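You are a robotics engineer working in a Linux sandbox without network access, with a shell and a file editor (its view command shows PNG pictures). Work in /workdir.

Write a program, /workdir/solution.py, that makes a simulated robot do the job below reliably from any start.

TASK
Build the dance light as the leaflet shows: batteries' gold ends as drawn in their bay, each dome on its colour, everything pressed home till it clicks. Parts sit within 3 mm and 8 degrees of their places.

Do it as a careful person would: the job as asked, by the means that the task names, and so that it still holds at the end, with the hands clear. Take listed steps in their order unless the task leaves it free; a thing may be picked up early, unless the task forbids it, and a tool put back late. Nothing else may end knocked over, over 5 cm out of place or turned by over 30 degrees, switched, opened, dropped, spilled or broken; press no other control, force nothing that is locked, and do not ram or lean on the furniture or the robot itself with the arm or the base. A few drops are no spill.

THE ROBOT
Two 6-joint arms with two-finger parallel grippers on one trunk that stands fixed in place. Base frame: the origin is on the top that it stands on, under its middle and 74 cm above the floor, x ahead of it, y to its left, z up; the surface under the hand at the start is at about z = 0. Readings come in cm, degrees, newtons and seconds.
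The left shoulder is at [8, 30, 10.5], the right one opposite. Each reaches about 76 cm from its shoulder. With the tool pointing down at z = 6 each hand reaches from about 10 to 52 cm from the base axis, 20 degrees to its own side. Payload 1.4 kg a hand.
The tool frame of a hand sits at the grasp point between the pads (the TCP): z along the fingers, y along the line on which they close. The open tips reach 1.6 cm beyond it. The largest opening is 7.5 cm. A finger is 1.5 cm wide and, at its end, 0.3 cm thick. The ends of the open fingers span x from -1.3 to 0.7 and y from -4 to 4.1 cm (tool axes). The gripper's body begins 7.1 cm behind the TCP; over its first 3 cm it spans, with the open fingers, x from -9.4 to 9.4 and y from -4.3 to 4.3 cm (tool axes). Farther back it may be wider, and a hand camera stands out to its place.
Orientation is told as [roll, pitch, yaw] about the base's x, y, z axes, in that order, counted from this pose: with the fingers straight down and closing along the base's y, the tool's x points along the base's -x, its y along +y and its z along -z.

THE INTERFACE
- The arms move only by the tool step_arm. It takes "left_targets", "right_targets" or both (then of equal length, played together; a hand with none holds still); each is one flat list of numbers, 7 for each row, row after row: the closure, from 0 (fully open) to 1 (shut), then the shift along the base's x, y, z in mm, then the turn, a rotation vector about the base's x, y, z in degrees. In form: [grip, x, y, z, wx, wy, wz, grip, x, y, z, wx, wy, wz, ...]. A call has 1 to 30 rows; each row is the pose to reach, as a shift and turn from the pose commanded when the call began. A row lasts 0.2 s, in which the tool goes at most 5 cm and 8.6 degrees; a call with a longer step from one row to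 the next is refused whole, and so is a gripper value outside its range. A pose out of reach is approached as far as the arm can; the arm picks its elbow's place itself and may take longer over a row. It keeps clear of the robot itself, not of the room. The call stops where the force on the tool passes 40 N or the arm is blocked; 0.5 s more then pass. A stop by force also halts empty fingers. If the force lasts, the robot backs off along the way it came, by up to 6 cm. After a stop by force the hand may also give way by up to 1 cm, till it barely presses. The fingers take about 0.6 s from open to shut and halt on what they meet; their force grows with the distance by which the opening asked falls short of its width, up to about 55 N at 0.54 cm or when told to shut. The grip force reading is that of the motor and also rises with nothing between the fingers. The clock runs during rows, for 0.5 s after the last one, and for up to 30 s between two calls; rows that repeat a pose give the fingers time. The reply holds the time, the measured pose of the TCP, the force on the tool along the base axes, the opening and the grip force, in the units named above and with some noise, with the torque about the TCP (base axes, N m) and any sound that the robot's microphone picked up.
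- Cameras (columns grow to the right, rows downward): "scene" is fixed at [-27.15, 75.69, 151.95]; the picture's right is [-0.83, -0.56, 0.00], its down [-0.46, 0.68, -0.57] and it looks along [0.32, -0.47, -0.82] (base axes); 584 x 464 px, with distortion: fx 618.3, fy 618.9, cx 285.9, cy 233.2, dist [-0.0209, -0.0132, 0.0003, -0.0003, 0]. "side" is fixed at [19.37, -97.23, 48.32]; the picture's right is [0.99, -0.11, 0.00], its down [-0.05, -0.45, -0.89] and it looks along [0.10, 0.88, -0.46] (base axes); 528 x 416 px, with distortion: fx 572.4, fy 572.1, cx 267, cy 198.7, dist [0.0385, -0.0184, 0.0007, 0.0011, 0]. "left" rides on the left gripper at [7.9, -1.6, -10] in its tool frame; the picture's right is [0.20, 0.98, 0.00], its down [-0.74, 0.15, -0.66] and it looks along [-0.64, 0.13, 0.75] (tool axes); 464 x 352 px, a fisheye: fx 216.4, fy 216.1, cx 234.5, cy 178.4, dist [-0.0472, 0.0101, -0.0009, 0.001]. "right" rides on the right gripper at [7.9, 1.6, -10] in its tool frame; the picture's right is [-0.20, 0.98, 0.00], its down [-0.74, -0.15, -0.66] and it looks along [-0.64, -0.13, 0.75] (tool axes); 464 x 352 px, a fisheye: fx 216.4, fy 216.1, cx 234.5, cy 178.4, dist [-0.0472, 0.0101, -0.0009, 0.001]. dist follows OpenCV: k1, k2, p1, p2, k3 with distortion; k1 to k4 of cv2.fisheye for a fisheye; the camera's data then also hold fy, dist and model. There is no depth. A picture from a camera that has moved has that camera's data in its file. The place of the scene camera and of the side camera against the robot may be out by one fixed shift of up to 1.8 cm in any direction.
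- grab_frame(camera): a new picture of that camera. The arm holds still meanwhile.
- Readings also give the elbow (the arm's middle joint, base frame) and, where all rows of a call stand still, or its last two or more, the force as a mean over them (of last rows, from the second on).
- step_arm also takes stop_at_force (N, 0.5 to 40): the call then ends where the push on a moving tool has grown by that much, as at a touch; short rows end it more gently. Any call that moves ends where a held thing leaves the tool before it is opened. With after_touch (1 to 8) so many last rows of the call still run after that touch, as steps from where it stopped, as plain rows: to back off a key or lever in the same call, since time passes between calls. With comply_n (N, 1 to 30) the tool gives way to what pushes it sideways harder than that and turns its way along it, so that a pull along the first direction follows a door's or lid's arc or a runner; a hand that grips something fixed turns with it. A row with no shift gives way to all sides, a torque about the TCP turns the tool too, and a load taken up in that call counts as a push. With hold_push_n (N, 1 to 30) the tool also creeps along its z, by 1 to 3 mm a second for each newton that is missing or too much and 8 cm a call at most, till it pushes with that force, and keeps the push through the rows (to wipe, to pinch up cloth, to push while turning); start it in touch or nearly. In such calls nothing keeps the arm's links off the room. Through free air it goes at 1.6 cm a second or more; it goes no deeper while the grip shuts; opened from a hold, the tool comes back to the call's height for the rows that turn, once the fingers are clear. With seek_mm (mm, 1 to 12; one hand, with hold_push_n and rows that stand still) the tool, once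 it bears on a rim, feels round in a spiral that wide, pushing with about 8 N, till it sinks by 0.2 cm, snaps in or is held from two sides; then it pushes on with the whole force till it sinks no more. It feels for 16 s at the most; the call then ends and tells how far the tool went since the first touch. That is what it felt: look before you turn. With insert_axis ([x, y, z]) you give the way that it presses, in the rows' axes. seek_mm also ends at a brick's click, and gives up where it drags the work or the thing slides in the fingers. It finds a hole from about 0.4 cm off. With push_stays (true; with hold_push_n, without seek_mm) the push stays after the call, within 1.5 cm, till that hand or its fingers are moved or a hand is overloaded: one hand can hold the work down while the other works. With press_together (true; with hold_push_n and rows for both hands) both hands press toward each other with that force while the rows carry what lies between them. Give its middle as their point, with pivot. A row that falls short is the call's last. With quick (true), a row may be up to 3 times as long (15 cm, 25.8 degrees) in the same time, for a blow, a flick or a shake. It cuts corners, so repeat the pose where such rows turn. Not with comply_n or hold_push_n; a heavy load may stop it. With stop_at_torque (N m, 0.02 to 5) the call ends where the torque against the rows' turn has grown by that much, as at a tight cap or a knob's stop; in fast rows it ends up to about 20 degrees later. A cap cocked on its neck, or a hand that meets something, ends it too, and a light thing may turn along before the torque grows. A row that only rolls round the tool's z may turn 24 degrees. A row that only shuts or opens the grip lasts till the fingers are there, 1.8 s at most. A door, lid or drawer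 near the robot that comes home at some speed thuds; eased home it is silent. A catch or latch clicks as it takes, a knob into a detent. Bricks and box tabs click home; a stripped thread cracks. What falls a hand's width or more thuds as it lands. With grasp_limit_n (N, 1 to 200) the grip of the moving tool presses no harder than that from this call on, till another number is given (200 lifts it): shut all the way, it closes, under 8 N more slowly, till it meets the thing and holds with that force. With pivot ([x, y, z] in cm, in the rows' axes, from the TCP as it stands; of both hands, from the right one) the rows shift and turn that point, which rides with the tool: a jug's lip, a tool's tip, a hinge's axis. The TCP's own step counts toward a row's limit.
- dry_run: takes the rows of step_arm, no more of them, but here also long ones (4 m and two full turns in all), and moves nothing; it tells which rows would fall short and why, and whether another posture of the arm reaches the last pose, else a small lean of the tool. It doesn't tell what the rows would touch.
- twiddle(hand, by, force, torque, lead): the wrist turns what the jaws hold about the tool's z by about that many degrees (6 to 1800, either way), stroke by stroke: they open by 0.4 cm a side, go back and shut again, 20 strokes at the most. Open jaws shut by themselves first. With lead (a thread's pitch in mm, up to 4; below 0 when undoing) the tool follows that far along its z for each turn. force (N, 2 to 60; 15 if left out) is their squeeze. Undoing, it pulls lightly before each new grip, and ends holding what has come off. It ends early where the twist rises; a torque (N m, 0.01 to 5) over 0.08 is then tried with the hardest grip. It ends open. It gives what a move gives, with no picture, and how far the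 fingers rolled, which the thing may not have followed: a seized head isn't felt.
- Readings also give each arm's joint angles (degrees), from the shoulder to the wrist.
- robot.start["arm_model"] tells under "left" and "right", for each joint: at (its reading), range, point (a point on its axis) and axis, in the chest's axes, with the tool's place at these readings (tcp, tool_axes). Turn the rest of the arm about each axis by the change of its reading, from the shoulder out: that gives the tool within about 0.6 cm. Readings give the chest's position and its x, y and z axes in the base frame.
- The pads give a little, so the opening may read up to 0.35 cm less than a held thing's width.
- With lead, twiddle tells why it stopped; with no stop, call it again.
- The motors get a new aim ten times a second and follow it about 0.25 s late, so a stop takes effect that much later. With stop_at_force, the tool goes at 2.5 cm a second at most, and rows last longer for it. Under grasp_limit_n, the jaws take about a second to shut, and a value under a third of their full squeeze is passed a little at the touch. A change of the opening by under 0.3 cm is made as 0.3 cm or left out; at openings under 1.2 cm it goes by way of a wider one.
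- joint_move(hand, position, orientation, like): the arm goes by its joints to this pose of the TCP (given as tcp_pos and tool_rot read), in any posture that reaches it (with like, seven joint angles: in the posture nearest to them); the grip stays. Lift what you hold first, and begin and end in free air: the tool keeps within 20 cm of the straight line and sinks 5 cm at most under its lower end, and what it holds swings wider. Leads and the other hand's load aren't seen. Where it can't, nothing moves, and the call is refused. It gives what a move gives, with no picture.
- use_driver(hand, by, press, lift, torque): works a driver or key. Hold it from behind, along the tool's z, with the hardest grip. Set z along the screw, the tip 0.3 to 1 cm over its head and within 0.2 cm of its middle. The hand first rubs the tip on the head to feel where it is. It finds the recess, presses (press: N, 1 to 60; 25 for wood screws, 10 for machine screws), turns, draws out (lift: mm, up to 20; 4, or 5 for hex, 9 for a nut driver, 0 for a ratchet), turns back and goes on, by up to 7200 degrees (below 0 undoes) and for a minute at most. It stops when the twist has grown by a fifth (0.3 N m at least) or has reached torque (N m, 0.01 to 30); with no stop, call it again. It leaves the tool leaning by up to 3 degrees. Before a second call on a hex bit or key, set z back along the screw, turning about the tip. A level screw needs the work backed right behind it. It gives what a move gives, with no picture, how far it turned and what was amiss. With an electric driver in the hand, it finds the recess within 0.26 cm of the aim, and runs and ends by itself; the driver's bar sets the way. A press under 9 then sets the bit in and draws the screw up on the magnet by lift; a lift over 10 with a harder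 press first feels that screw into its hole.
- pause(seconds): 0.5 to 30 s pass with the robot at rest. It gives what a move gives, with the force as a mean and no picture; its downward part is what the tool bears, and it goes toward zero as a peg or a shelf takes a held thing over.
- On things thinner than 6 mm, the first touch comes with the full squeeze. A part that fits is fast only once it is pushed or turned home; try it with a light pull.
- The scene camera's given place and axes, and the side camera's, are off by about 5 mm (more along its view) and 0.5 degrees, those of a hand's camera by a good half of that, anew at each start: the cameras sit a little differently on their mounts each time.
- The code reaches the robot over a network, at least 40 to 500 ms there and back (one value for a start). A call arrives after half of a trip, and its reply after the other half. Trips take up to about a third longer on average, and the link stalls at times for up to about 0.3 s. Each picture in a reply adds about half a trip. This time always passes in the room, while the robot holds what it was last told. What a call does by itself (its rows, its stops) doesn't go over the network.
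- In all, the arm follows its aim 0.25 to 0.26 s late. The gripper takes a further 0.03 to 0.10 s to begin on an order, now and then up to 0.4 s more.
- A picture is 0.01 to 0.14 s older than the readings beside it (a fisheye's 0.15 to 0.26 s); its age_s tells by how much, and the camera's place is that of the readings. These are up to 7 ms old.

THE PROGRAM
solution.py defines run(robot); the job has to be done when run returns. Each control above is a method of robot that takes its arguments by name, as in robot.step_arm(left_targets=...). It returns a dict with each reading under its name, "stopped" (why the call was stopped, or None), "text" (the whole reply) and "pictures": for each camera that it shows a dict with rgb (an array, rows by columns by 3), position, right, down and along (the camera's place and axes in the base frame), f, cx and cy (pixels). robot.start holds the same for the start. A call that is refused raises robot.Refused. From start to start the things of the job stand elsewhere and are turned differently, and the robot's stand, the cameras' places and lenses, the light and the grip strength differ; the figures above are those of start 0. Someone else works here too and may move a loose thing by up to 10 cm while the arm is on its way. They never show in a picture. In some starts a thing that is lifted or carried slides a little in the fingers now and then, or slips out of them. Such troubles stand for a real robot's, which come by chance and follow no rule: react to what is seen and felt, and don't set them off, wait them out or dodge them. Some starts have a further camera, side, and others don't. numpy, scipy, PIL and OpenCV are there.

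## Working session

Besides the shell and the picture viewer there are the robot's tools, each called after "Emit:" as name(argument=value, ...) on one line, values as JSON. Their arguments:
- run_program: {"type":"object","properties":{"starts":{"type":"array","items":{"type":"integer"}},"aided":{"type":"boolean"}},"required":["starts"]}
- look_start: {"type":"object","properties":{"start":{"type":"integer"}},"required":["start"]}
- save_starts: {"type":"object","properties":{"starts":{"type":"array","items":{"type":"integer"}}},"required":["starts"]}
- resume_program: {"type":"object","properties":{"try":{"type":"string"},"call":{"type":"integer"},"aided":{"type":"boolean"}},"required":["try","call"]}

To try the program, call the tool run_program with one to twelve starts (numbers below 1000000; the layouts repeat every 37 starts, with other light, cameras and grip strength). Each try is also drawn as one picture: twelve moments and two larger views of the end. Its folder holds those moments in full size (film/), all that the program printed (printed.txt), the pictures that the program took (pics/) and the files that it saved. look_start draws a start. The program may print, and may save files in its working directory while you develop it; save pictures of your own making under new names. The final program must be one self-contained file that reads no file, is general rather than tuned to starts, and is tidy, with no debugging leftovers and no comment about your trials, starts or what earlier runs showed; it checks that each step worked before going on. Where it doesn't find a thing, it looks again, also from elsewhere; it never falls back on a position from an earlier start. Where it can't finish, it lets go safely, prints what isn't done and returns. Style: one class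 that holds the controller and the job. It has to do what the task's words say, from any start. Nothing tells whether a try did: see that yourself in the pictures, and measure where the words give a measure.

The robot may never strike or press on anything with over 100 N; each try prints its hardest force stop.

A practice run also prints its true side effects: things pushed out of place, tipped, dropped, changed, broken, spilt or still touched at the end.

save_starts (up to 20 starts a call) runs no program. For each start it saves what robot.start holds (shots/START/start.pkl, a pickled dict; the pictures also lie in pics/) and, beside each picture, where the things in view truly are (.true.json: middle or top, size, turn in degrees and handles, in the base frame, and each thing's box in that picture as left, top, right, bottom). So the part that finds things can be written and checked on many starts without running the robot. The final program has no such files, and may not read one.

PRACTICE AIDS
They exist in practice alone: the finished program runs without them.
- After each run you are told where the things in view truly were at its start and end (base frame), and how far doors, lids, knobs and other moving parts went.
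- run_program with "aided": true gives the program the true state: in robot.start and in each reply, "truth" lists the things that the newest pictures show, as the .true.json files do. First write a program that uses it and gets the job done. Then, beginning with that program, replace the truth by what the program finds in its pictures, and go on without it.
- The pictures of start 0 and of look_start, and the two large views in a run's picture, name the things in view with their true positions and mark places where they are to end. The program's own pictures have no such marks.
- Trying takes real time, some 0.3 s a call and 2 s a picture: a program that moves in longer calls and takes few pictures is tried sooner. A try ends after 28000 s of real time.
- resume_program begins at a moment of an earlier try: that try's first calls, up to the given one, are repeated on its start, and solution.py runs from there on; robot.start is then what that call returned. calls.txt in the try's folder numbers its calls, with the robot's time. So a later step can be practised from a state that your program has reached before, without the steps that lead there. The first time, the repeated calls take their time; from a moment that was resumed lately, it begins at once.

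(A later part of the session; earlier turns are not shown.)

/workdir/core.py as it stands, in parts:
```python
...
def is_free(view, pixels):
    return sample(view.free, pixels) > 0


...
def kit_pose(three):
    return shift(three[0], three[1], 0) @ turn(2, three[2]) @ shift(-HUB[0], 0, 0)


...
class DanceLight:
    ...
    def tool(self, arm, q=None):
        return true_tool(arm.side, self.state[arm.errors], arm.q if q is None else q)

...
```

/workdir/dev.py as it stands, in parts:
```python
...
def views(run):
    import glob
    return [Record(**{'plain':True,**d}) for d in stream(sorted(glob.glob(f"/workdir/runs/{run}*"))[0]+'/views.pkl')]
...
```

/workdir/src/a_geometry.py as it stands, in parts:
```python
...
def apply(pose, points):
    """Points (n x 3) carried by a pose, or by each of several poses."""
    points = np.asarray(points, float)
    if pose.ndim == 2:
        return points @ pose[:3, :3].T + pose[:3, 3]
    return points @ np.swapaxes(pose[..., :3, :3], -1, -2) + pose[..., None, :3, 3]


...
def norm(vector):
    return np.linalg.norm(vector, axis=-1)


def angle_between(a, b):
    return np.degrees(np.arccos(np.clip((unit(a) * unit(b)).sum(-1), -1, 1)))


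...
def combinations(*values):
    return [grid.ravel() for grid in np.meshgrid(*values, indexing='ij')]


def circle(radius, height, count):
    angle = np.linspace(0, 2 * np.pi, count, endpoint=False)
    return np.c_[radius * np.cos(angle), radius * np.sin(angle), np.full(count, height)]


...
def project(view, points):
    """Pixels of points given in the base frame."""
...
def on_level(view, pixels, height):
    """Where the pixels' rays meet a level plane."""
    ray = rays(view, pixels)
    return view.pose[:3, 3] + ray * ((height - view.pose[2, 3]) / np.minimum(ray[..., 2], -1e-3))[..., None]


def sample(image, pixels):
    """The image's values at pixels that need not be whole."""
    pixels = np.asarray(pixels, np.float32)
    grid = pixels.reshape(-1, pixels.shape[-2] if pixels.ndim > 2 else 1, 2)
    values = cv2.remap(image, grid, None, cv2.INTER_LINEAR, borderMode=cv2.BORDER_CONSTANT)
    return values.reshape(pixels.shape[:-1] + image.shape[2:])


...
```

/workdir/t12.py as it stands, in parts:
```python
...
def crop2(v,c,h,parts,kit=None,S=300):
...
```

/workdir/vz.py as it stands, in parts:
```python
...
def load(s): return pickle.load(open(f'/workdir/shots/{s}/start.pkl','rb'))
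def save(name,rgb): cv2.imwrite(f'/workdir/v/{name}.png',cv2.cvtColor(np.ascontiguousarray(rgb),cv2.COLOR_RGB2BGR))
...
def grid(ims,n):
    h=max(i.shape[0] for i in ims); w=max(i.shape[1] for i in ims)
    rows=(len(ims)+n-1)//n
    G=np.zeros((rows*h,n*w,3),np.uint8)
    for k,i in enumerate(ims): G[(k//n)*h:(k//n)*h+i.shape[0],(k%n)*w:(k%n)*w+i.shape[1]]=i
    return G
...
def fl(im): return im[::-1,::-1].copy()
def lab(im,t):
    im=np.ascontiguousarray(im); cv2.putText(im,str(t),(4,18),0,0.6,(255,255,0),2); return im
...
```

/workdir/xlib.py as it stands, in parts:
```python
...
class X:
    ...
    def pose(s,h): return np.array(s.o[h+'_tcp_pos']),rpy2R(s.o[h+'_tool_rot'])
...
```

View /workdir/start0/pics/000_scene.png

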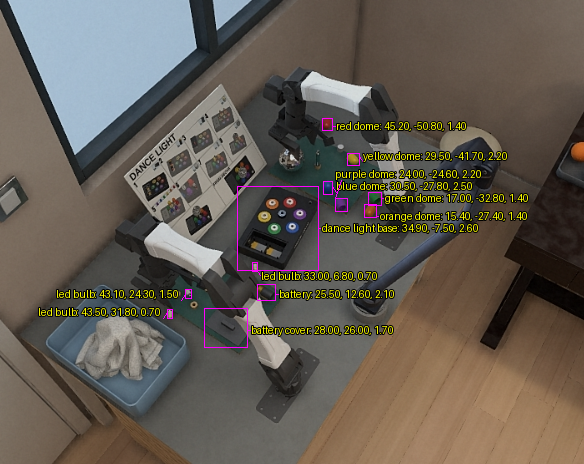

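View /workdir/start0/pics/000_side.png

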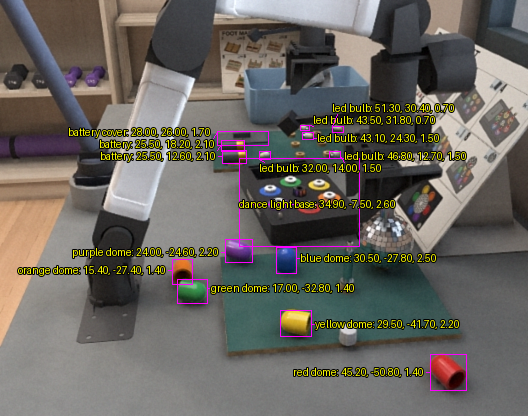

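```bash
cd /workdir && ls runs/019_start0 runs/019_start0/film && cat runs/019_start0/printed.txt | cut -c1-200 && cat t12.py t7.py t8.py vz.py t14.py
```

```text
runs/019_start0:
calls.pkl
calls.txt
film
film.png
pics
printed.txt
solution.py
views.pkl

runs/019_start0/film:
00_60s.png
01_91s.png
02_111s.png
03_148s.png
04_191s.png
05_228s.png
06_287s.png
07_345s.png
08_448s.png
09_554s.png
10_655s.png
11_789s.png
[2 65s] ===== bulb
[7 78s] inspect bulb [ 0.19  0.09 -0.01] [-0.88 -0.47  0.  ] 0.82
[7 78s] plan right True 5.82 [ 0.68  0.36 -0.64] [ 0.49 -0.41 -0.77] [30.49 -8.4   4.6 ] [ 63.87  25.12 103.09  67.45 126.81 -74.18]
[11 91s] hover [ 0.19 -0.56 -0.18] 0.27
[16 99s] shut 1.29 [0.18 0.06 1.27]
[20 106s] kit right [-0.1  -0.09 -0.01 -0.11  0.12 -0.01] [-0.03 -0.04  0.   -0.01  0.08 -0.01] [ 35.34 -10.26 -81.07] [0.01 0.01 0.02 0.26 0.26 0.08]
[22 109s] kit right [-0.04 -0.04  0.06 -0.14 -0.32 -0.05] [-0.02 -0.02  0.03 -0.14 -0.21 -0.03] [ 35.34 -10.26 -81.08] [0.01 0.01 0.02 0.21 0.18 0.06]
[22 109s] held [-0.28  0.09 -0.05] 1.9 0.76
[26 117s] peck [0. 0. 0.] [0.03 0.02 0.6 ] [-0.3  0.6  7. ]
[28 122s] peck [-0.04 -0.04  0.  ] [-0.13  0.    0.17] [-0.5  2.1  5.2]
[29 124s] press 18 [-0.4  -0.06 -0.16] [-0.1 -0.8 19.2] snap
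[34 137s] ===== bluedome
[39 143s] inspect bluedome [0.1  0.02 0.03] [0.   0.01 1.  ] 0.88
[39 143s] plan right True 12.53 [-0.   -0.01 -1.  ] [ 0.  0. -1.] [30.49 -8.39  4.  ] [ 46.3   15.28 100.52  68.36  88.22 -95.72]
[43 149s] hover [ 0.06 -0.03  0.04] 0.8
[46 154s] shut 2.64 [-0.08 -0.01  0.75]
[49 158s] kit right [ 0.07  0.06  0.02  0.21 -0.06  0.1 ] [ 0.05  0.05  0.02  0.17 -0.05  0.09] [ 35.34 -10.26 -81.07] [0.01 0.01 0.02 0.2  0.19 0.06]
[51 160s] kit right [-0.05  0.09 -0.03  0.15  0.26 -0.03] [-0.03  0.07 -0.03  0.13  0.22 -0.03] [ 35.34 -10.26 -81.07] [0.01 0.   0.02 0.19 0.17 0.05]
[51 160s] held [-0.   -0.01 -0.02] 1.29 0.75
[56 171s] peck [0. 0. 0.] [-0.02 -0.    0.2 ] [-0.3  0.6  6.3]
[57 172s] press 18 [-0.04 -0.1   0.03] [-0.7  1.2 22.4] snap
[61 182s] ===== bulb
[66 197s] inspect bulb [0.03 0.   0.03] [ 0.92 -0.4   0.  ] 0.79
[66 197s] plan left False 1.47 [ 0. -0. -1.] [ 0. -0. -1.] [45.  20.1  1.5] [ 7.3  29.93 88.61 61.2  90.73 97.36]
[70 209s] hover [ 0.05 -0.01  0.06] 0.63
[73 214s] shut 1.26 [-0.1   0.03  0.93]
[85 237s] inspect bulb [0.01 0.15 0.1 ] [0.02 1.   0.01] 0.38
[85 237s] plan left True 5.17 [-0.02 -0.76 -0.65] [ 0.64 -0.   -0.77] [ 36.15 -15.4    4.6 ] [  71.79   45.82   68.35   49.35  127.52 -112.99]
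[89 250s] hover [-0.01 -0.02  0.01] 0.35
[92 255s] shut 1.28 [-0.08 -0.21  1.18]
[96 263s] kit left [-0.16 -0.11 -0.1   0.36  0.02 -0.09] [-0.05 -0.03 -0.03  0.33 -0.05 -0.11] [ 35.34 -10.26 -81.03] [0.01 0.01 0.02 0.36 0.31 0.09]
[98 266s] kit left [-0.03 -0.03  0.01  0.22 -0.13 -0.04] [-0.02 -0.02  0.01  0.15 -0.09 -0.03] [ 35.34 -10.26 -81.03] [0.01 0.01 0.03 0.29 0.28 0.08]
[98 266s] held [-0.23  0.05 -0.02] 2.08 0.34
[102 276s] peck [0. 0. 0.] [ 0.17 -0.07  0.56] [-0.4 -0.4  6.1]
[104 284s] peck [0. 0. 0.] [ 0.2  -0.16  0.65] [ 0.2 -3.2  6.2]
[107 293s] peck [0. 0. 0.] [ 0.1  -0.24  0.62] [-0.3 -1.1  6.4]
[110 302s] peck [0. 0. 0.] [ 0.19 -0.2   0.54] [-0.6  1.2  5.2]
[111 304s] press 18 [ 0.03 -0.08  0.11] [-0.9  2.8 19.7] 
[112 307s] press 26 [0.49 0.18 0.65] [ 0.5 -0.4  1.3] 
[117 316s] peck [0. 0. 0.] [ 0.19 -0.08  0.04] [0.4 1.1 5.3]
[118 319s] press 18 [-0.01  0.03 -0.6 ] [-0.3  2.5 21. ] snap
[124 339s] ===== reddome
[130 352s] inspect reddome [0.18 0.02 0.03] [-0.34  0.94 -0.  ] 0.9
[130 352s] plan right True 10.82 [ 0.24 -0.66 -0.71] [ 0.12  0.7  -0.71] [ 36.15 -15.4    4.  ] [ -1.29  11.45 127.22  36.54  44.58 100.67]
[135 362s] hover [ 0.07 -0.08 -0.04] 0.78
[140 372s] shut 2.65 [-0.24  0.06  0.77]
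[145 382s] kit right [ 0.03 -0.05  0.05  0.26 -0.19 -0.1 ] [ 0.02 -0.02  0.04  0.24 -0.16 -0.08] [ 35.34 -10.26 -81.03] [0.01 0.01 0.03 0.43 0.33 0.09]
[147 384s] kit right [ 0.02  0.03  0.    0.1  -0.01 -0.2 ] [ 0.01  0.02  0.    0.08 -0.01 -0.18] [ 35.34 -10.26 -81.03] [0.01 0.01 0.02 0.31 0.24 0.11]
[147 384s] held [0.03 0.05 0.04] 1.08 0.82
[152 396s] peck [0. 0. 0.] [-0.04 -0.04  0.03] [0.  0.7 3.7]
[153 398s] press 18 [-0.16 -0.14 -0.28] [ 0.1  0.2 19.4] snap
[158 412s] ===== knob
[165 421s] inspect knob [ 0.37  0.18 -0.7 ] [0. 0. 1.] 0.91
[165 421s] plan right True 7.67 [-0.    0.17 -0.99] [ 0.03 -0.17 -0.98] [ 30.98 -18.55   4.  ] [ 36.02  13.3  106.1   69.54  97.33 -65.66]
[170 452s] hover [-0.09 -0.28  0.13] 0.85
[173 457s] shut 1.96 [0.08 0.02 1.13]
[178 468s] kit right [-0.03 -0.   -0.09  0.37  0.53 -0.11] [-0.03  0.01 -0.09  0.36  0.51 -0.11] [ 35.34 -10.26 -81.04] [0.03 0.03 0.06 0.3  0.52 0.15]
[180 470s] kit right [-0.05  0.09 -0.08  0.13  0.18 -0.22] [-0.05  0.08 -0.08  0.13  0.19 -0.21] [ 35.34 -10.26 -81.03] [0.06 0.05 0.08 0.32 0.56 0.19]
[180 470s] held [0.06 0.   0.05] 1.17 0.84
[185 478s] peck [0. 0. 0.] [-0.13  0.08  0.51] [-0.1  1.3  9.2]
[186 479s] press 18 [-0.27  0.1   0.37] [-0.5  1.6 24. ] 
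[187 480s] press 26 [-0.41 -0.07  0.05] [-2.4  0.2 28.5] 
[193 496s] peck [0. 0. 0.] [-0.12  0.04  0.53] [ 0.   2.8 11.2]
[197 503s] peck [0.04 0.   0.  ] [-0.05 -0.01  0.54] [-0.3  0.1 10.4]
[201 511s] peck [0.08 0.   0.  ] [-0.05 -0.02  0.57] [-0.9  1.2  9. ]
[205 519s] peck [0.08 0.   0.  ] [-0.02  0.02  0.55] [-0.1  0.1  7.4]
[209 528s] peck [0.12 0.   0.  ] [0.04 0.03 0.55] [1.  1.  8.2]
[213 536s] peck [ 0.08 -0.08  0.  ] [ 0.01 -0.12  0.54] [-0.3  1.9 10. ]
[217 544s] peck [0.12 0.04 0.  ] [0.08 0.07 0.56] [0.9 0.6 8.5]
[221 552s] peck [ 0.16 -0.08  0.  ] [ 0.09 -0.05  0.53] [-0.8  0.4  8. ]
[225 560s] peck [0.04 0.2  0.  ] [-0.06  0.29 -0.38] [0.1 0.9 2.8]
[226 562s] press 18 [-0.19  0.43 -0.49] [-0.1  0.1 18.4] snap
[230 570s] ===== spindle
[237 578s] inspect spindle [ 0.13  0.13 -0.01] [-0.01  0.01  1.  ] 0.58
[237 578s] plan right True 13.28 [ 0.01  0.17 -0.99] [ 0.13 -0.11 -0.98] [ 35.34 -10.26   5.2 ] [ 43.26  18.33  92.96  71.8   98.3  -98.76]
[243 590s] hover [ 0.07  0.26 -0.12] 0.43
[246 594s] shut 1.12 [-0.01  0.04  0.91]
[251 605s] kit right [ 0.02  0.04  0.05  0.03  0.31 -0.53] [ 0.01  0.03  0.04  0.04  0.3  -0.5 ] [ 35.34 -10.26 -81.03] [0.01 0.01 0.03 0.33 0.3  0.09]
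[253 608s] kit right [-0.11  0.01  0.01  0.1  -0.02 -0.32] [-0.1   0.01  0.01  0.1  -0.01 -0.3 ] [ 35.34 -10.26 -81.03] [0.01 0.01 0.02 0.26 0.28 0.06]
[253 608s] held [-0.18  0.15  0.1 ] 1.92 0.5
[258 617s] peck [0. 0. 0.] [-0.14 -0.1   0.85] [-1.8  0.2  9.3]
[259 619s] press 18 [-0.37 -0.22  0.62] [-1.1  0.3 22.6] 
[260 621s] press 26 [-0.44  0.27 -0.38] [-1.4 -1.1  2.5] 
[265 631s] peck [0. 0. 0.] [-0.31 -0.24  0.2 ] [-0.7  0.6  9.9]
[266 633s] press 18 [-0.71 -0.35 -0.14] [-2.8  0.6 22.5] 
[267 634s] press 26 [-1.65  0.28 -1.28] [-4.5  1.6 25.7] 
[273 651s] peck [0. 0. 0.] [-0.88 -0.25 -1.4 ] [-1.9 -1.3  0.1]
[274 653s] press 18 [-1.64 -0.2  -2.12] [ 2.1  2.9 14.2] 
[275 654s] press 26 [-1.88 -0.37 -2.38] [ 0.8  2.1 21. ] 
[281 672s] peck [0. 0. 0.] [-0.89 -0.19 -1.41] [-0.6 -0.3  0.9]
[285 681s] peck [0. 0. 0.] [-0.97 -0.1  -1.5 ] [1.3 1.  0.2]
[289 690s] peck [0. 0. 0.] [-0.94 -0.2  -1.47] [-1.2 -0.3  0.6]
[293 699s] peck [0. 0. 0.] [-0.98 -0.1  -1.41] [-0.3 -0.2  0.7]
[297 708s] peck [0. 0. 0.] [-0.95 -0.22 -1.44] [ 0.7  0.2 -0.3]
[301 717s] peck [0. 0. 0.] [-0.94 -0.09 -1.51] [-0.3 -1.4 -0.2]
[305 727s] peck [0. 0. 0.] [-0.89 -0.07 -1.4 ] [0.1 0.6 0.9]
[309 736s] peck [0. 0. 0.] [-0.83 -0.19 -1.35] [-0.9  0.1  0.8]
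[313 745s] peck [0. 0. 0.] [-0.92 -0.14 -1.48] [-0.2 -0.3  0.7]
[317 754s] peck [0. 0. 0.] [-0.91 -0.13 -1.36] [-0.2 -0.7  0.3]
[321 763s] peck [0. 0. 0.] [-0.91 -0.2  -1.38] [-1.5 -1.5  0. ]
[325 772s] peck [0. 0. 0.] [-0.88 -0.11 -1.46] [-0.2  0.3  0.3]
[329 781s] peck [0. 0. 0.] [-0.9  -0.12 -1.34] [-0.2  0.2  1. ]
SETBACK the spindle did not click home
from dev import *
import vz,sys
def crop2(v,c,h,parts,kit=None,S=300):
    u=project(v,c); k=216/norm(v.pose[:3,3]-c); z=S/2/(h*k)
    im=cv2.warpAffine(v.rgb,np.array([[z,0,S/2-z*u[0]],[0,z,S/2-z*u[1]]]),(S,S),flags=cv2.INTER_CUBIC)
    im=(255*(im/255.)**.75).astype(np.uint8)
    def dots(px,col):
        for p in px:
            a=(p-u)*z+S/2
            if abs(a).max()<1e3: cv2.circle(im,tuple(int(x*16) for x in a),10,col,-1,cv2.LINE_AA,4)
    for kind,pose in parts: dots(outline(v,kind,pose).pixels,(255,0,255))
    if kit is not None:
        for s in SOCKETS:
            for r,hh,n in ((1.9,0,30),(1.08,.6,20),(.4,.6,10)): dots(project(v,apply(kit,s+circle(r,hh,n))),(0,255,255))
    return im
def heldcrops(run,kind,h=3,S=300):
    ims=[]
    for v in views(run):
        if v.held and v.held['kind']==kind:
            P=v.tool@v.held['grasp']
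            ims.append(vz.lab(vz.fl(crop2(v,apply(v.tool,[0,0,1.3]),h,[(kind,P)],kit_pose(v.state[34:]),S)),f'{v.call} {v.tag[5:]}'))
        elif v.tag=='left '+kind: ims.append(vz.lab(vz.fl(crop2(v,apply(v.tool,[0,0,1.3])-3*Z,h,[],kit_pose(v.state[34:]),S)),f'{v.call} {v.tag}'))
    return ims
if __name__=='__main__':
    vz.save('a',vz.grid(heldcrops(sys.argv[1],sys.argv[2],float(sys.argv[3])),5))
from dev import *
import vz
def mosaic(V,k=5,z=.4):
    x,y=np.meshgrid(np.arange(76,-4,-1/k),np.arange(68,-62,-1/k),indexing='ij'); P=np.stack([x,y,0*x+z],-1)
    best=np.full(x.shape,1e9); im=np.zeros(x.shape+(3,),np.uint8)
    for v in V:
        u=project(v,P); d=v.pose[:3,3]-P; c=norm(d)*norm(d)/d[...,2]; c[~is_free(v,u)]=1e9
        m=c<best; best[m]=c[m]; im[m]=sample(v.rgb,u)[m]
    for v in V: cv2.circle(im,(int((68-v.pose[1,3])*k),int((76-v.pose[0,3])*k)),3,(255,0,255),-1)
    return im
if __name__=='__main__':
    vz.save('a',vz.grid([vz.lab(mosaic([v for v in views(f'011_start{s}') if v.tag=='survey'],6),s) for s in (7,8,19,30,32,35)],2))
from dev import *
import vz
P=truth_parts(None); V=views('010')+views('009')[16:]
def crop(v,kind,pose,h=None):
    c=apply(pose,[0,0,KINDS[kind].middle]); u=project(v,c); k=216/norm(v.pose[:3,3]-c)
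    h=k*{'ball':6.5,'cover':7.5,'spindle':4.5,'battery':3.5,'bulb':1.8}.get(kind,2.5); z=90/h
    im=cv2.warpAffine(v.rgb,np.array([[z,0,90-z*u[0]],[0,z,90-z*u[1]]]),(180,180),flags=cv2.INTER_CUBIC)
    r=outline(v,kind,pose)
    for p,n in zip(r.pixels,r.normals):
        a=(p-u)*z+90; cv2.circle(im,tuple(int(x*16) for x in a),8,(255,0,255),-1,cv2.LINE_AA,4)
    return im
if __name__=='__main__':
  ims=[]
  for p in P[3:9]:
    c=apply(p.pose,[0,0,KINDS[p.kind].middle])
    ok=sorted([v for v in V if is_free(v,project(v,c+circle(1.5,0,6))).all()],key=lambda v:norm(v.pose[:3,3]-c)*(1+angle_between(v.pose[:3,3]-c,Z)/90))[:4]
    t=time.time()
    H=[shift(c)@turn(2,a)@shift(-c)@p.pose for a in (range(0,360,30) if abs(p.pose[2,2])<.5 and p.kind!='battery' else [0])]
    H=[refine(ok,p.kind,h,shift(c),[.5,.5,.3,5,5,20],(.5,.3,.15)) for h in H]
    h=max(H,key=lambda h:match(ok,p.kind,h)+.2*looks_right(ok,p.kind,h)); h=refine(ok,p.kind,h,shift(c),[.5,.5,.3,20,20,20])
    print(p.kind,p.colour,round(match(ok,p.kind,h),2),apply(h,[0,0,KINDS[p.kind].middle])-c,h[:3,2],round(time.time()-t,2),looks_right(ok,p.kind,h))
    ims+=[crop(v,p.kind,h) for v in ok]
  vz.save('a',vz.grid(ims,8))
import cv2, numpy as np, pickle, json, sys
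def load(s): return pickle.load(open(f'/workdir/shots/{s}/start.pkl','rb'))
def save(name,rgb): cv2.imwrite(f'/workdir/v/{name}.png',cv2.cvtColor(np.ascontiguousarray(rgb),cv2.COLOR_RGB2BGR))
def up(im,k): return cv2.resize(im,None,fx=k,fy=k,interpolation=cv2.INTER_CUBIC)
def grid(ims,n):
    h=max(i.shape[0] for i in ims); w=max(i.shape[1] for i in ims)
    rows=(len(ims)+n-1)//n
    G=np.zeros((rows*h,n*w,3),np.uint8)
    for k,i in enumerate(ims): G[(k//n)*h:(k//n)*h+i.shape[0],(k%n)*w:(k%n)*w+i.shape[1]]=i
    return G
def rd(p): return cv2.cvtColor(cv2.imread(p),cv2.COLOR_BGR2RGB)
def fl(im): return im[::-1,::-1].copy()
def lab(im,t):
    im=np.ascontiguousarray(im); cv2.putText(im,str(t),(4,18),0,0.6,(255,255,0),2); return im
def pics(run):
    L=pickle.load(open(f'/workdir/runs/{run}/log.pkl','rb')); out=[]; last=None
    for n,t,k,o in L:
        if 'left_tcp_pos' in o: last=o
        if n=='grab_frame': out.append((k['camera'],t,o['pictures'][k['camera']],last))
    return out
from dev import *
import sys
NAMES={'bulb':('bulb',.65),'battery':('battery',0),'cover':('cover',.9),'dome':('dome',1.7),'knob':('wheel',.9),'spindle':('spindle',2.6),'ball':('ball',0)}
def check(run):
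  for v in views(run):
    if v.held:
        kind=v.held['kind']; P=v.tool@v.held['grasp']; c=apply(P,NAMES[kind][1]*Z)
        T=[t for t in v.truth if NAMES[kind][0] in t['name'] and norm(np.array(t['centre'])-c)<2]
        if T: t=T[0]; e=c-t['centre']; print(v.call,v.tag,'est-true',e,'tool',v.tool[:3,:3].T@e,'tilt',round(angle_between(P[:3,2],Z)),t['tilt'],t['centre'])
        else: print(v.call,v.tag,'none')
if __name__=='__main__': check(sys.argv[1])
```

```bash
cd /workdir && cat > t16.py <<'E'
from t12 import *
V=views('019')
ims=[]
for v in V:
    if v.tag in('spindle','knob'):
        P=[(v.held['kind'],v.tool@v.held['grasp'])] if v.held else []
        c=apply(P[0][1],[0,0,1.]) if P else ([38.2,-34,4] if v.tag=='spindle' else [36.1,-43.9,1])
        ims.append(vz.lab(vz.fl(crop2(v,np.array(c),4.5,P,kit_pose(v.state[34:]),330)),f'{v.call} {v.tag}'))
vz.save('a',vz.grid(ims,4))
E
python3 t16.py
```

```text
(no output)
```

View /workdir/v/a.png

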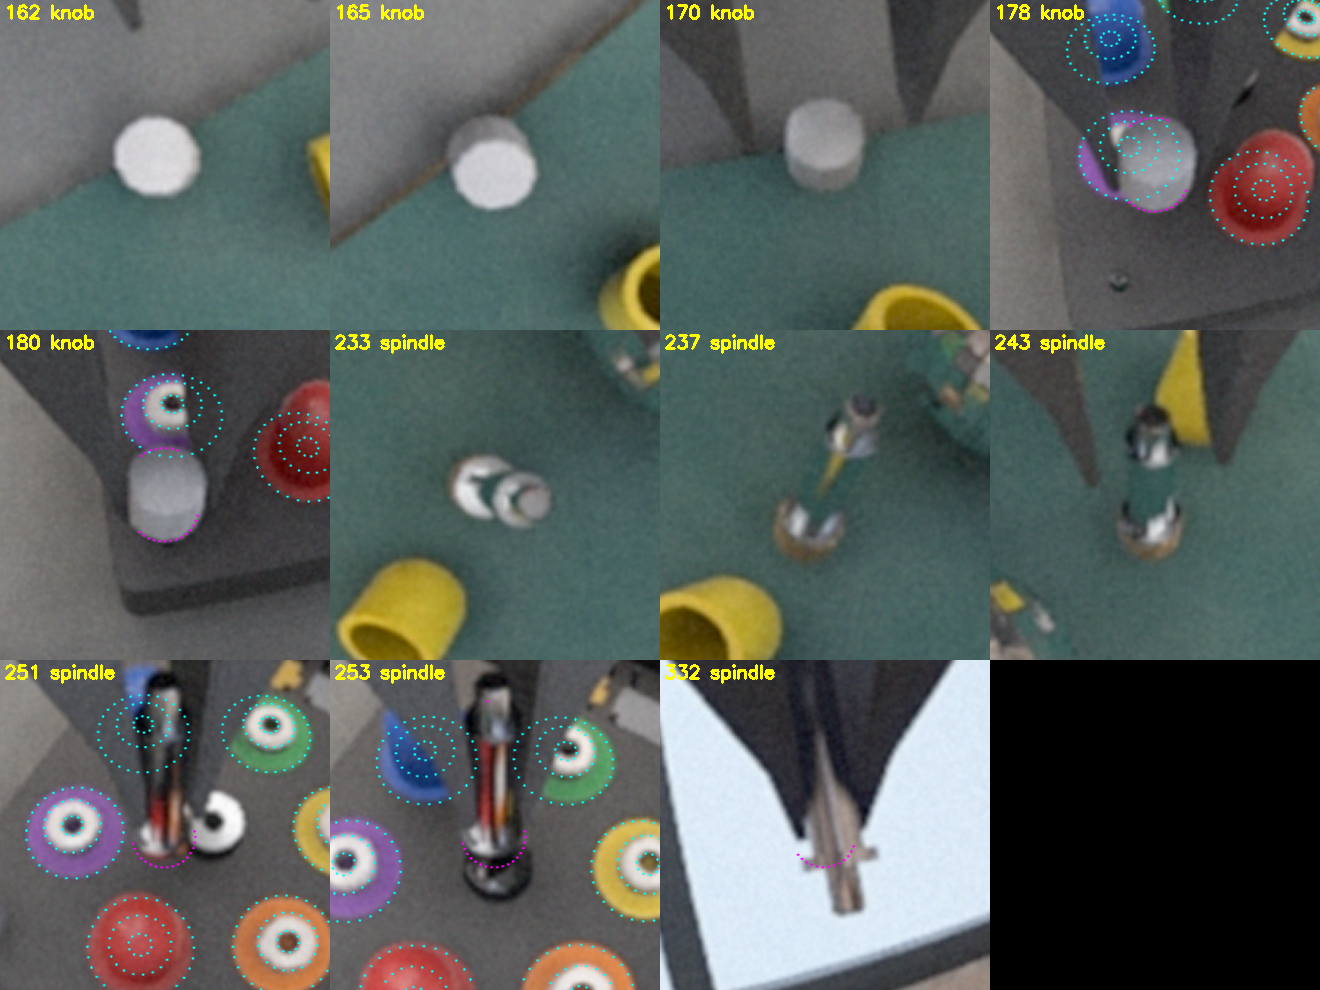

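```bash
cd /workdir
python3 t7.py
```

```text
(no output)
```

View /workdir/v/a.png

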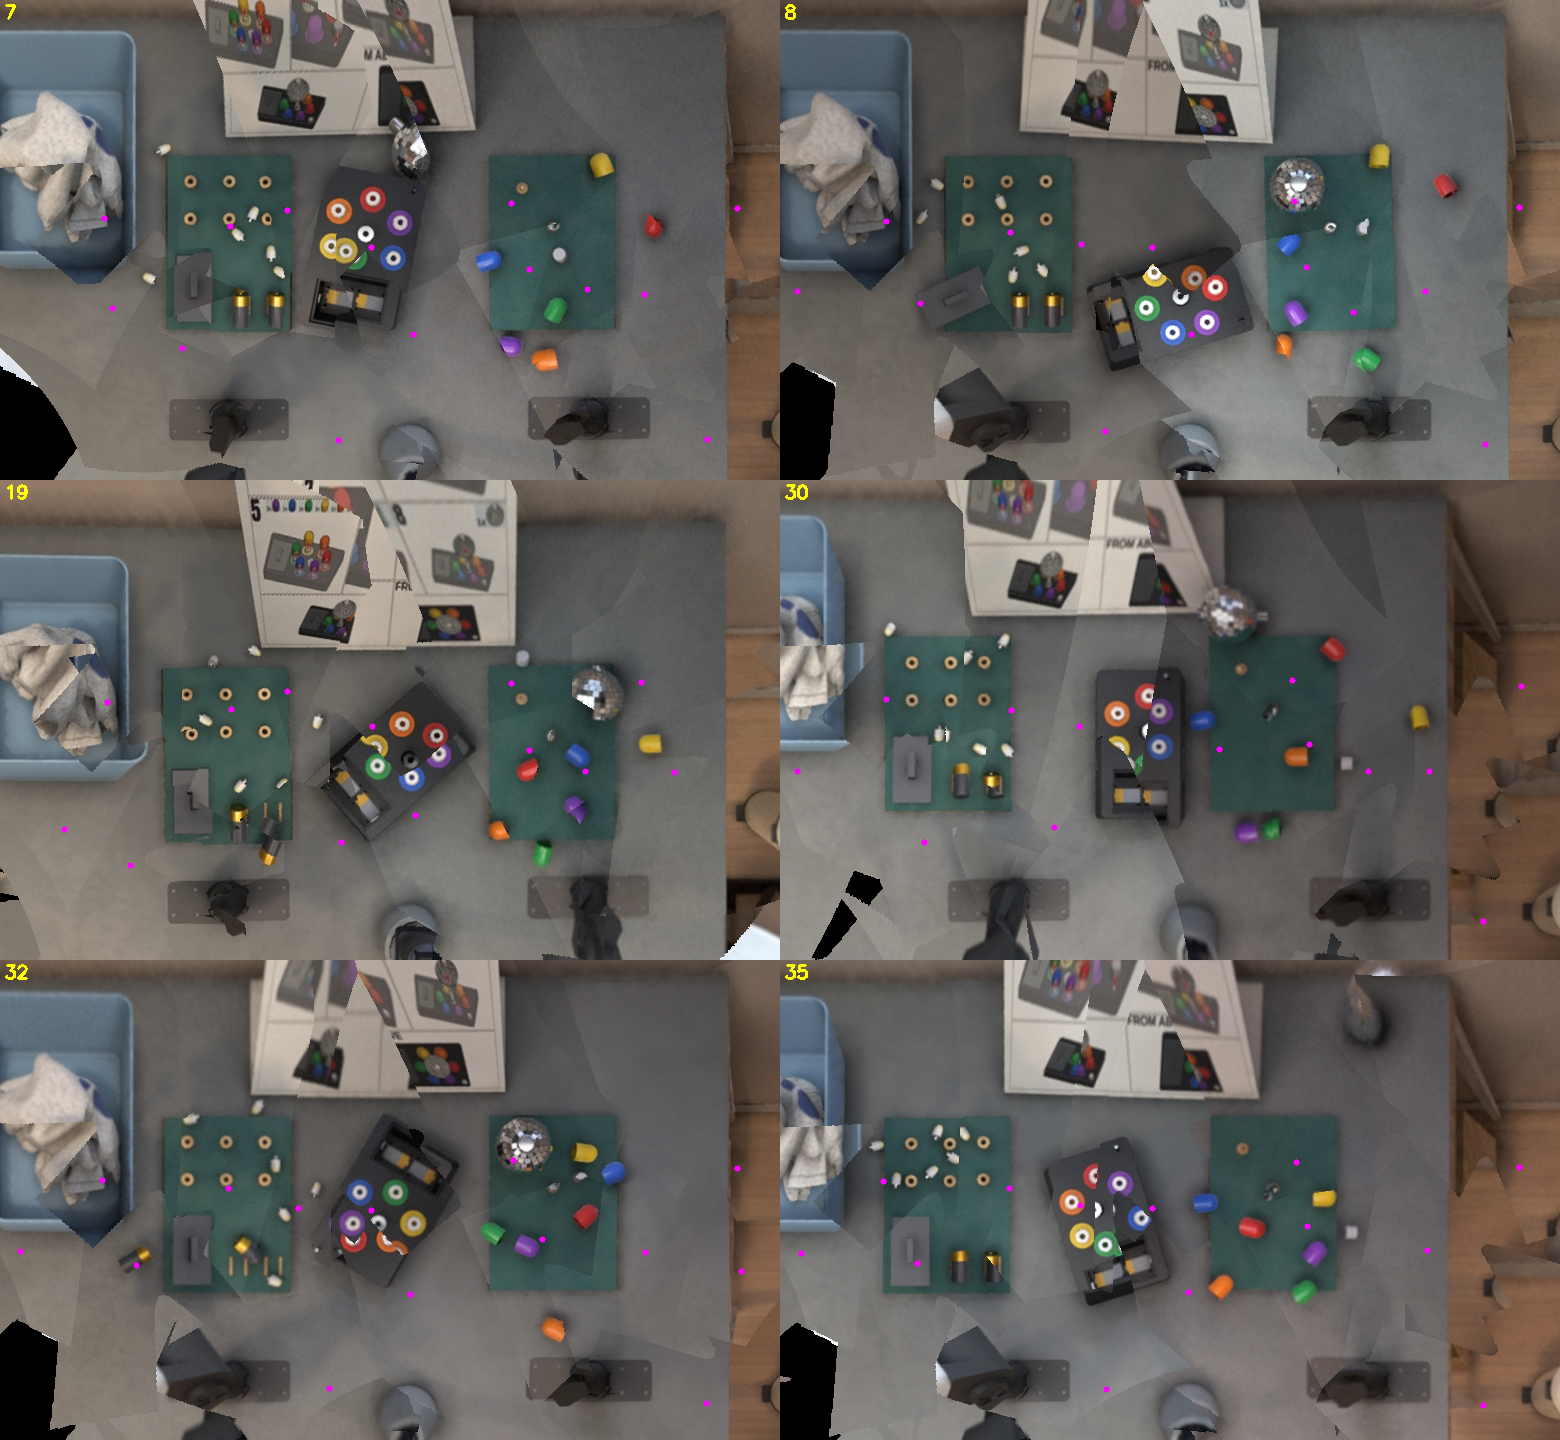

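```bash
cd /workdir && cat > t17.py <<'E'
import json,glob,collections,numpy as np
C=collections.defaultdict(list)
for s in range(37):
    T={}
    for f in glob.glob(f'shots/{s}/pics/*.true.json'):
        for t in json.load(open(f))['things']: T[(t['name'],tuple(t['centre']))]=t
    for (n,c),t in T.items():
        k=n.split()[-1]; C[(k,round(c[2],1),int(round(t.get('tilt',0)/4)*4))].append(s)
for k in sorted(C): print(k,len(C[k]),C[k][:5] if len(C[k])<6 else '',end=' | ')
E
python3 t17.py; cat > t18.py <<'E'
from t12 import *
ims=[]
for s,c in ((7,(52,-2,3.75)),(19,(40.5,-31.5,4.5)),(30,(54,-7,3.75)),(35,(66,-29,3.75)),(35,(30.5,-27,1)),(19,(46.3,-19,1))):
    c=np.array(c,float); V=[v for v in views(f'011_start{s}') if is_free(v,project(v,c+circle(3,0,6))).all()]
    V.sort(key=lambda v:norm(v.pose[:3,3]-c))
    ims+=[vz.lab(vz.fl(crop2(v,c,7 if c[2]>2 else 3,[],None,200)),f'{s} {norm(v.pose[:3,3]-c):.0f} {angle_between(v.pose[:3,3]-c,Z):.0f}') for v in V[:3]]
vz.save('a',vz.grid(ims,6))
E
python3 t18.py
```

```text
('base', 2.6, 0) 37  | ('battery', 1.3, 0) 5 [5, 23, 27, 28, 32] | ('battery', 2.1, 0) 1 [12] | ('battery', 2.1, 8) 63  | ('battery', 2.1, 12) 4 [2, 4, 19, 32] | ('battery', 2.1, 16) 1 [20] | ('bulb', 0.7, 88) 42  | ('bulb', 0.8, 72) 1 [30] | ('bulb', 0.8, 108) 1 [26] | ('bulb', 0.9, 64) 1 [27] | ('bulb', 0.9, 112) 2 [16, 29] | ('bulb', 1.0, 128) 1 [19] | ('bulb', 1.5, 88) 173  | ('bulb', 2.2, 0) 1 [5] | ('cover', 1.5, 12) 1 [26] | ('cover', 1.7, 0) 36  | ('dome', 1.4, 88) 85  | ('dome', 1.4, 92) 1 [19] | ('dome', 1.5, 112) 1 [31] | ('dome', 1.6, 112) 1 [5] | ('dome', 1.9, 68) 4 [10, 20, 30, 35] | ('dome', 2.2, 88) 123  | ('dome', 2.2, 92) 5 [6, 11, 18, 32, 36] | ('dome', 2.5, 0) 2 [0, 2] | 
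```

View /workdir/v/a.png

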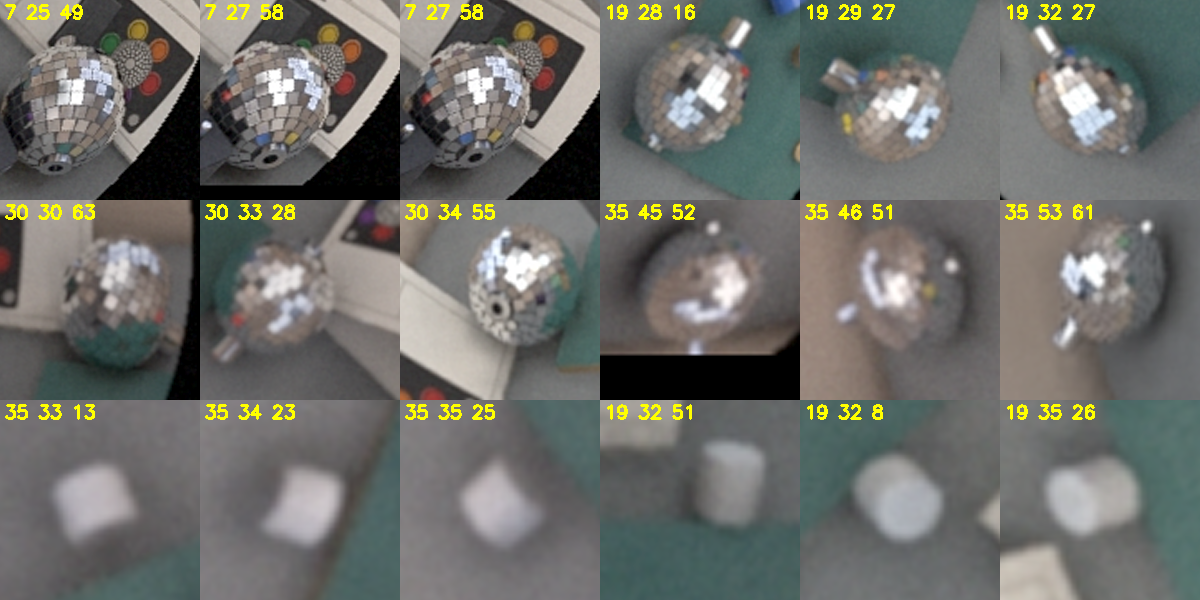

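```bash
cd /workdir && cat > t19.py <<'E'
from dev import *
import vz
# colour statistics, table = (1,1,1)
def table_colour(v):
    px=np.stack(combinations(np.arange(4,460,6),np.arange(4,348,6)),1); P=on_level(v,px,0); c=sample(v.rgb,px).astype(float)
    ok=is_free(v,px)&(abs(P[:,0]-35)<35)&(abs(P[:,1])<55)&(np.ptp(c,axis=1)<0.2*c.max(1))&(c.max(1)>65)
    return np.median(c[ok],0)
for s,(dx,dy) in {7:(0,9.8),8:(0,9.8),19:(-5,9.8),30:(0,20),32:(0,9.8),35:(0,20)}.items():
  for arm in('left','right'):
    V=[v for v in views(f'011_start{s}') if v.tag=='survey' and v.arm==arm]; out=[]
    T=V[0].truth
    pts={'mat':[(25+dx,-40+dy,.8),(48+dx,-36+dy,.8),(35+dx,27+dy,.8),(43+dx,16+dy,.8)],'paper':[(53.6+dx,y+dy,1) for y in(-20,-8,0,15)],'tub':[(x+dx,37+dy,10) for x in(40,50,55)],'wall':[(74+dx,y+dy,5) for y in(-40,-30,25)],
      'ring':[(46.3+dx+.9,y+dy,1.4) for y in(13.6,19.9,26.3)],'bulb':[t['centre'] for t in T if 'bulb' in t['name']],'cover':[np.add(t['centre'],(0,1.8,-.6)) for t in T if 'cover' in t['name']]}
    for k,P in pts.items():
        P=np.array(P,float); c=[]
        for v in V:
            u=project(v,P); ok=is_free(v,u)&(norm(P-v.pose[:3,3])<50); c+=list(sample(v.rgb,u)[ok]/table_colour(v))
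        if c:
            h=cv2.cvtColor(np.median(c,0).astype(np.float32)[None,None],cv2.COLOR_RGB2HSV)[0,0]; out.append(f'{k} {h[0]:.0f} {h[1]:.2f} {h[2]:.2f}')
    print(s,arm[0],np.median([table_colour(v) for v in V],0),' | '.join(out))
E
python3 t19.py
```

```text
7 l [104. 101.  98.] mat 175 0.36 0.81 | paper 39 0.03 1.41 | tub 208 0.02 0.87 | wall 27 0.12 1.28 | ring 172 0.33 0.86 | bulb 34 0.09 1.98 | cover 340 0.03 0.93
7 r [99. 97. 98.] mat 173 0.30 0.85 | paper 24 0.22 0.96
8 l [91. 88. 85.] mat 178 0.34 0.80 | paper 32 0.07 1.73 | tub 206 0.02 0.78 | wall 27 0.22 1.29 | ring 173 0.33 0.82 | bulb 17 0.05 1.89 | cover 227 0.09 0.75
8 r [102. 104. 106.] mat 172 0.28 0.87 | paper 31 0.08 1.66
19 l [106. 103.  98.] mat 173 0.34 0.86 | paper 36 0.09 1.52 | tub 214 0.03 0.76 | wall 24 0.21 1.43 | ring 176 0.31 0.86 | bulb 62 0.07 1.78 | cover 346 0.03 0.98
19 r [97.  96.5 95. ] mat 186 0.33 0.75 | paper 28 0.09 1.65 | wall 23 0.19 1.20
30 l [119.  118.5 116.5] mat 176 0.35 0.79 | paper 48 0.08 1.62 | tub 210 0.28 1.51 | wall 28 0.21 1.22 | ring 178 0.32 0.74 | bulb 35 0.04 2.10 | cover 234 0.05 0.85
30 r [85. 82. 81.] mat 168 0.32 0.88 | paper 40 0.08 1.28 | wall 28 0.20 1.18
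32 l [100.  97.  95.] mat 177 0.34 0.83 | paper 22 0.08 1.56 | tub 234 0.05 0.86 | wall 29 0.21 1.33 | ring 175 0.34 0.79 | bulb 25 0.02 1.96 | cover 263 0.03 0.85
32 r [98. 95. 94.] mat 178 0.29 0.85 | paper 40 0.07 0.90 | bulb 24 0.03 0.85
35 l [105. 105. 105.] mat 175 0.35 0.83 | paper 33 0.08 1.70 | tub 210 0.26 1.58 | wall 29 0.14 1.64 | ring 178 0.31 0.81 | bulb 31 0.05 1.97 | cover 238 0.06 0.88
35 r [100.5  96.5  98. ] mat 176 0.28 0.80 | paper 28 0.08 1.38 | wall 23 0.20 0.95
```

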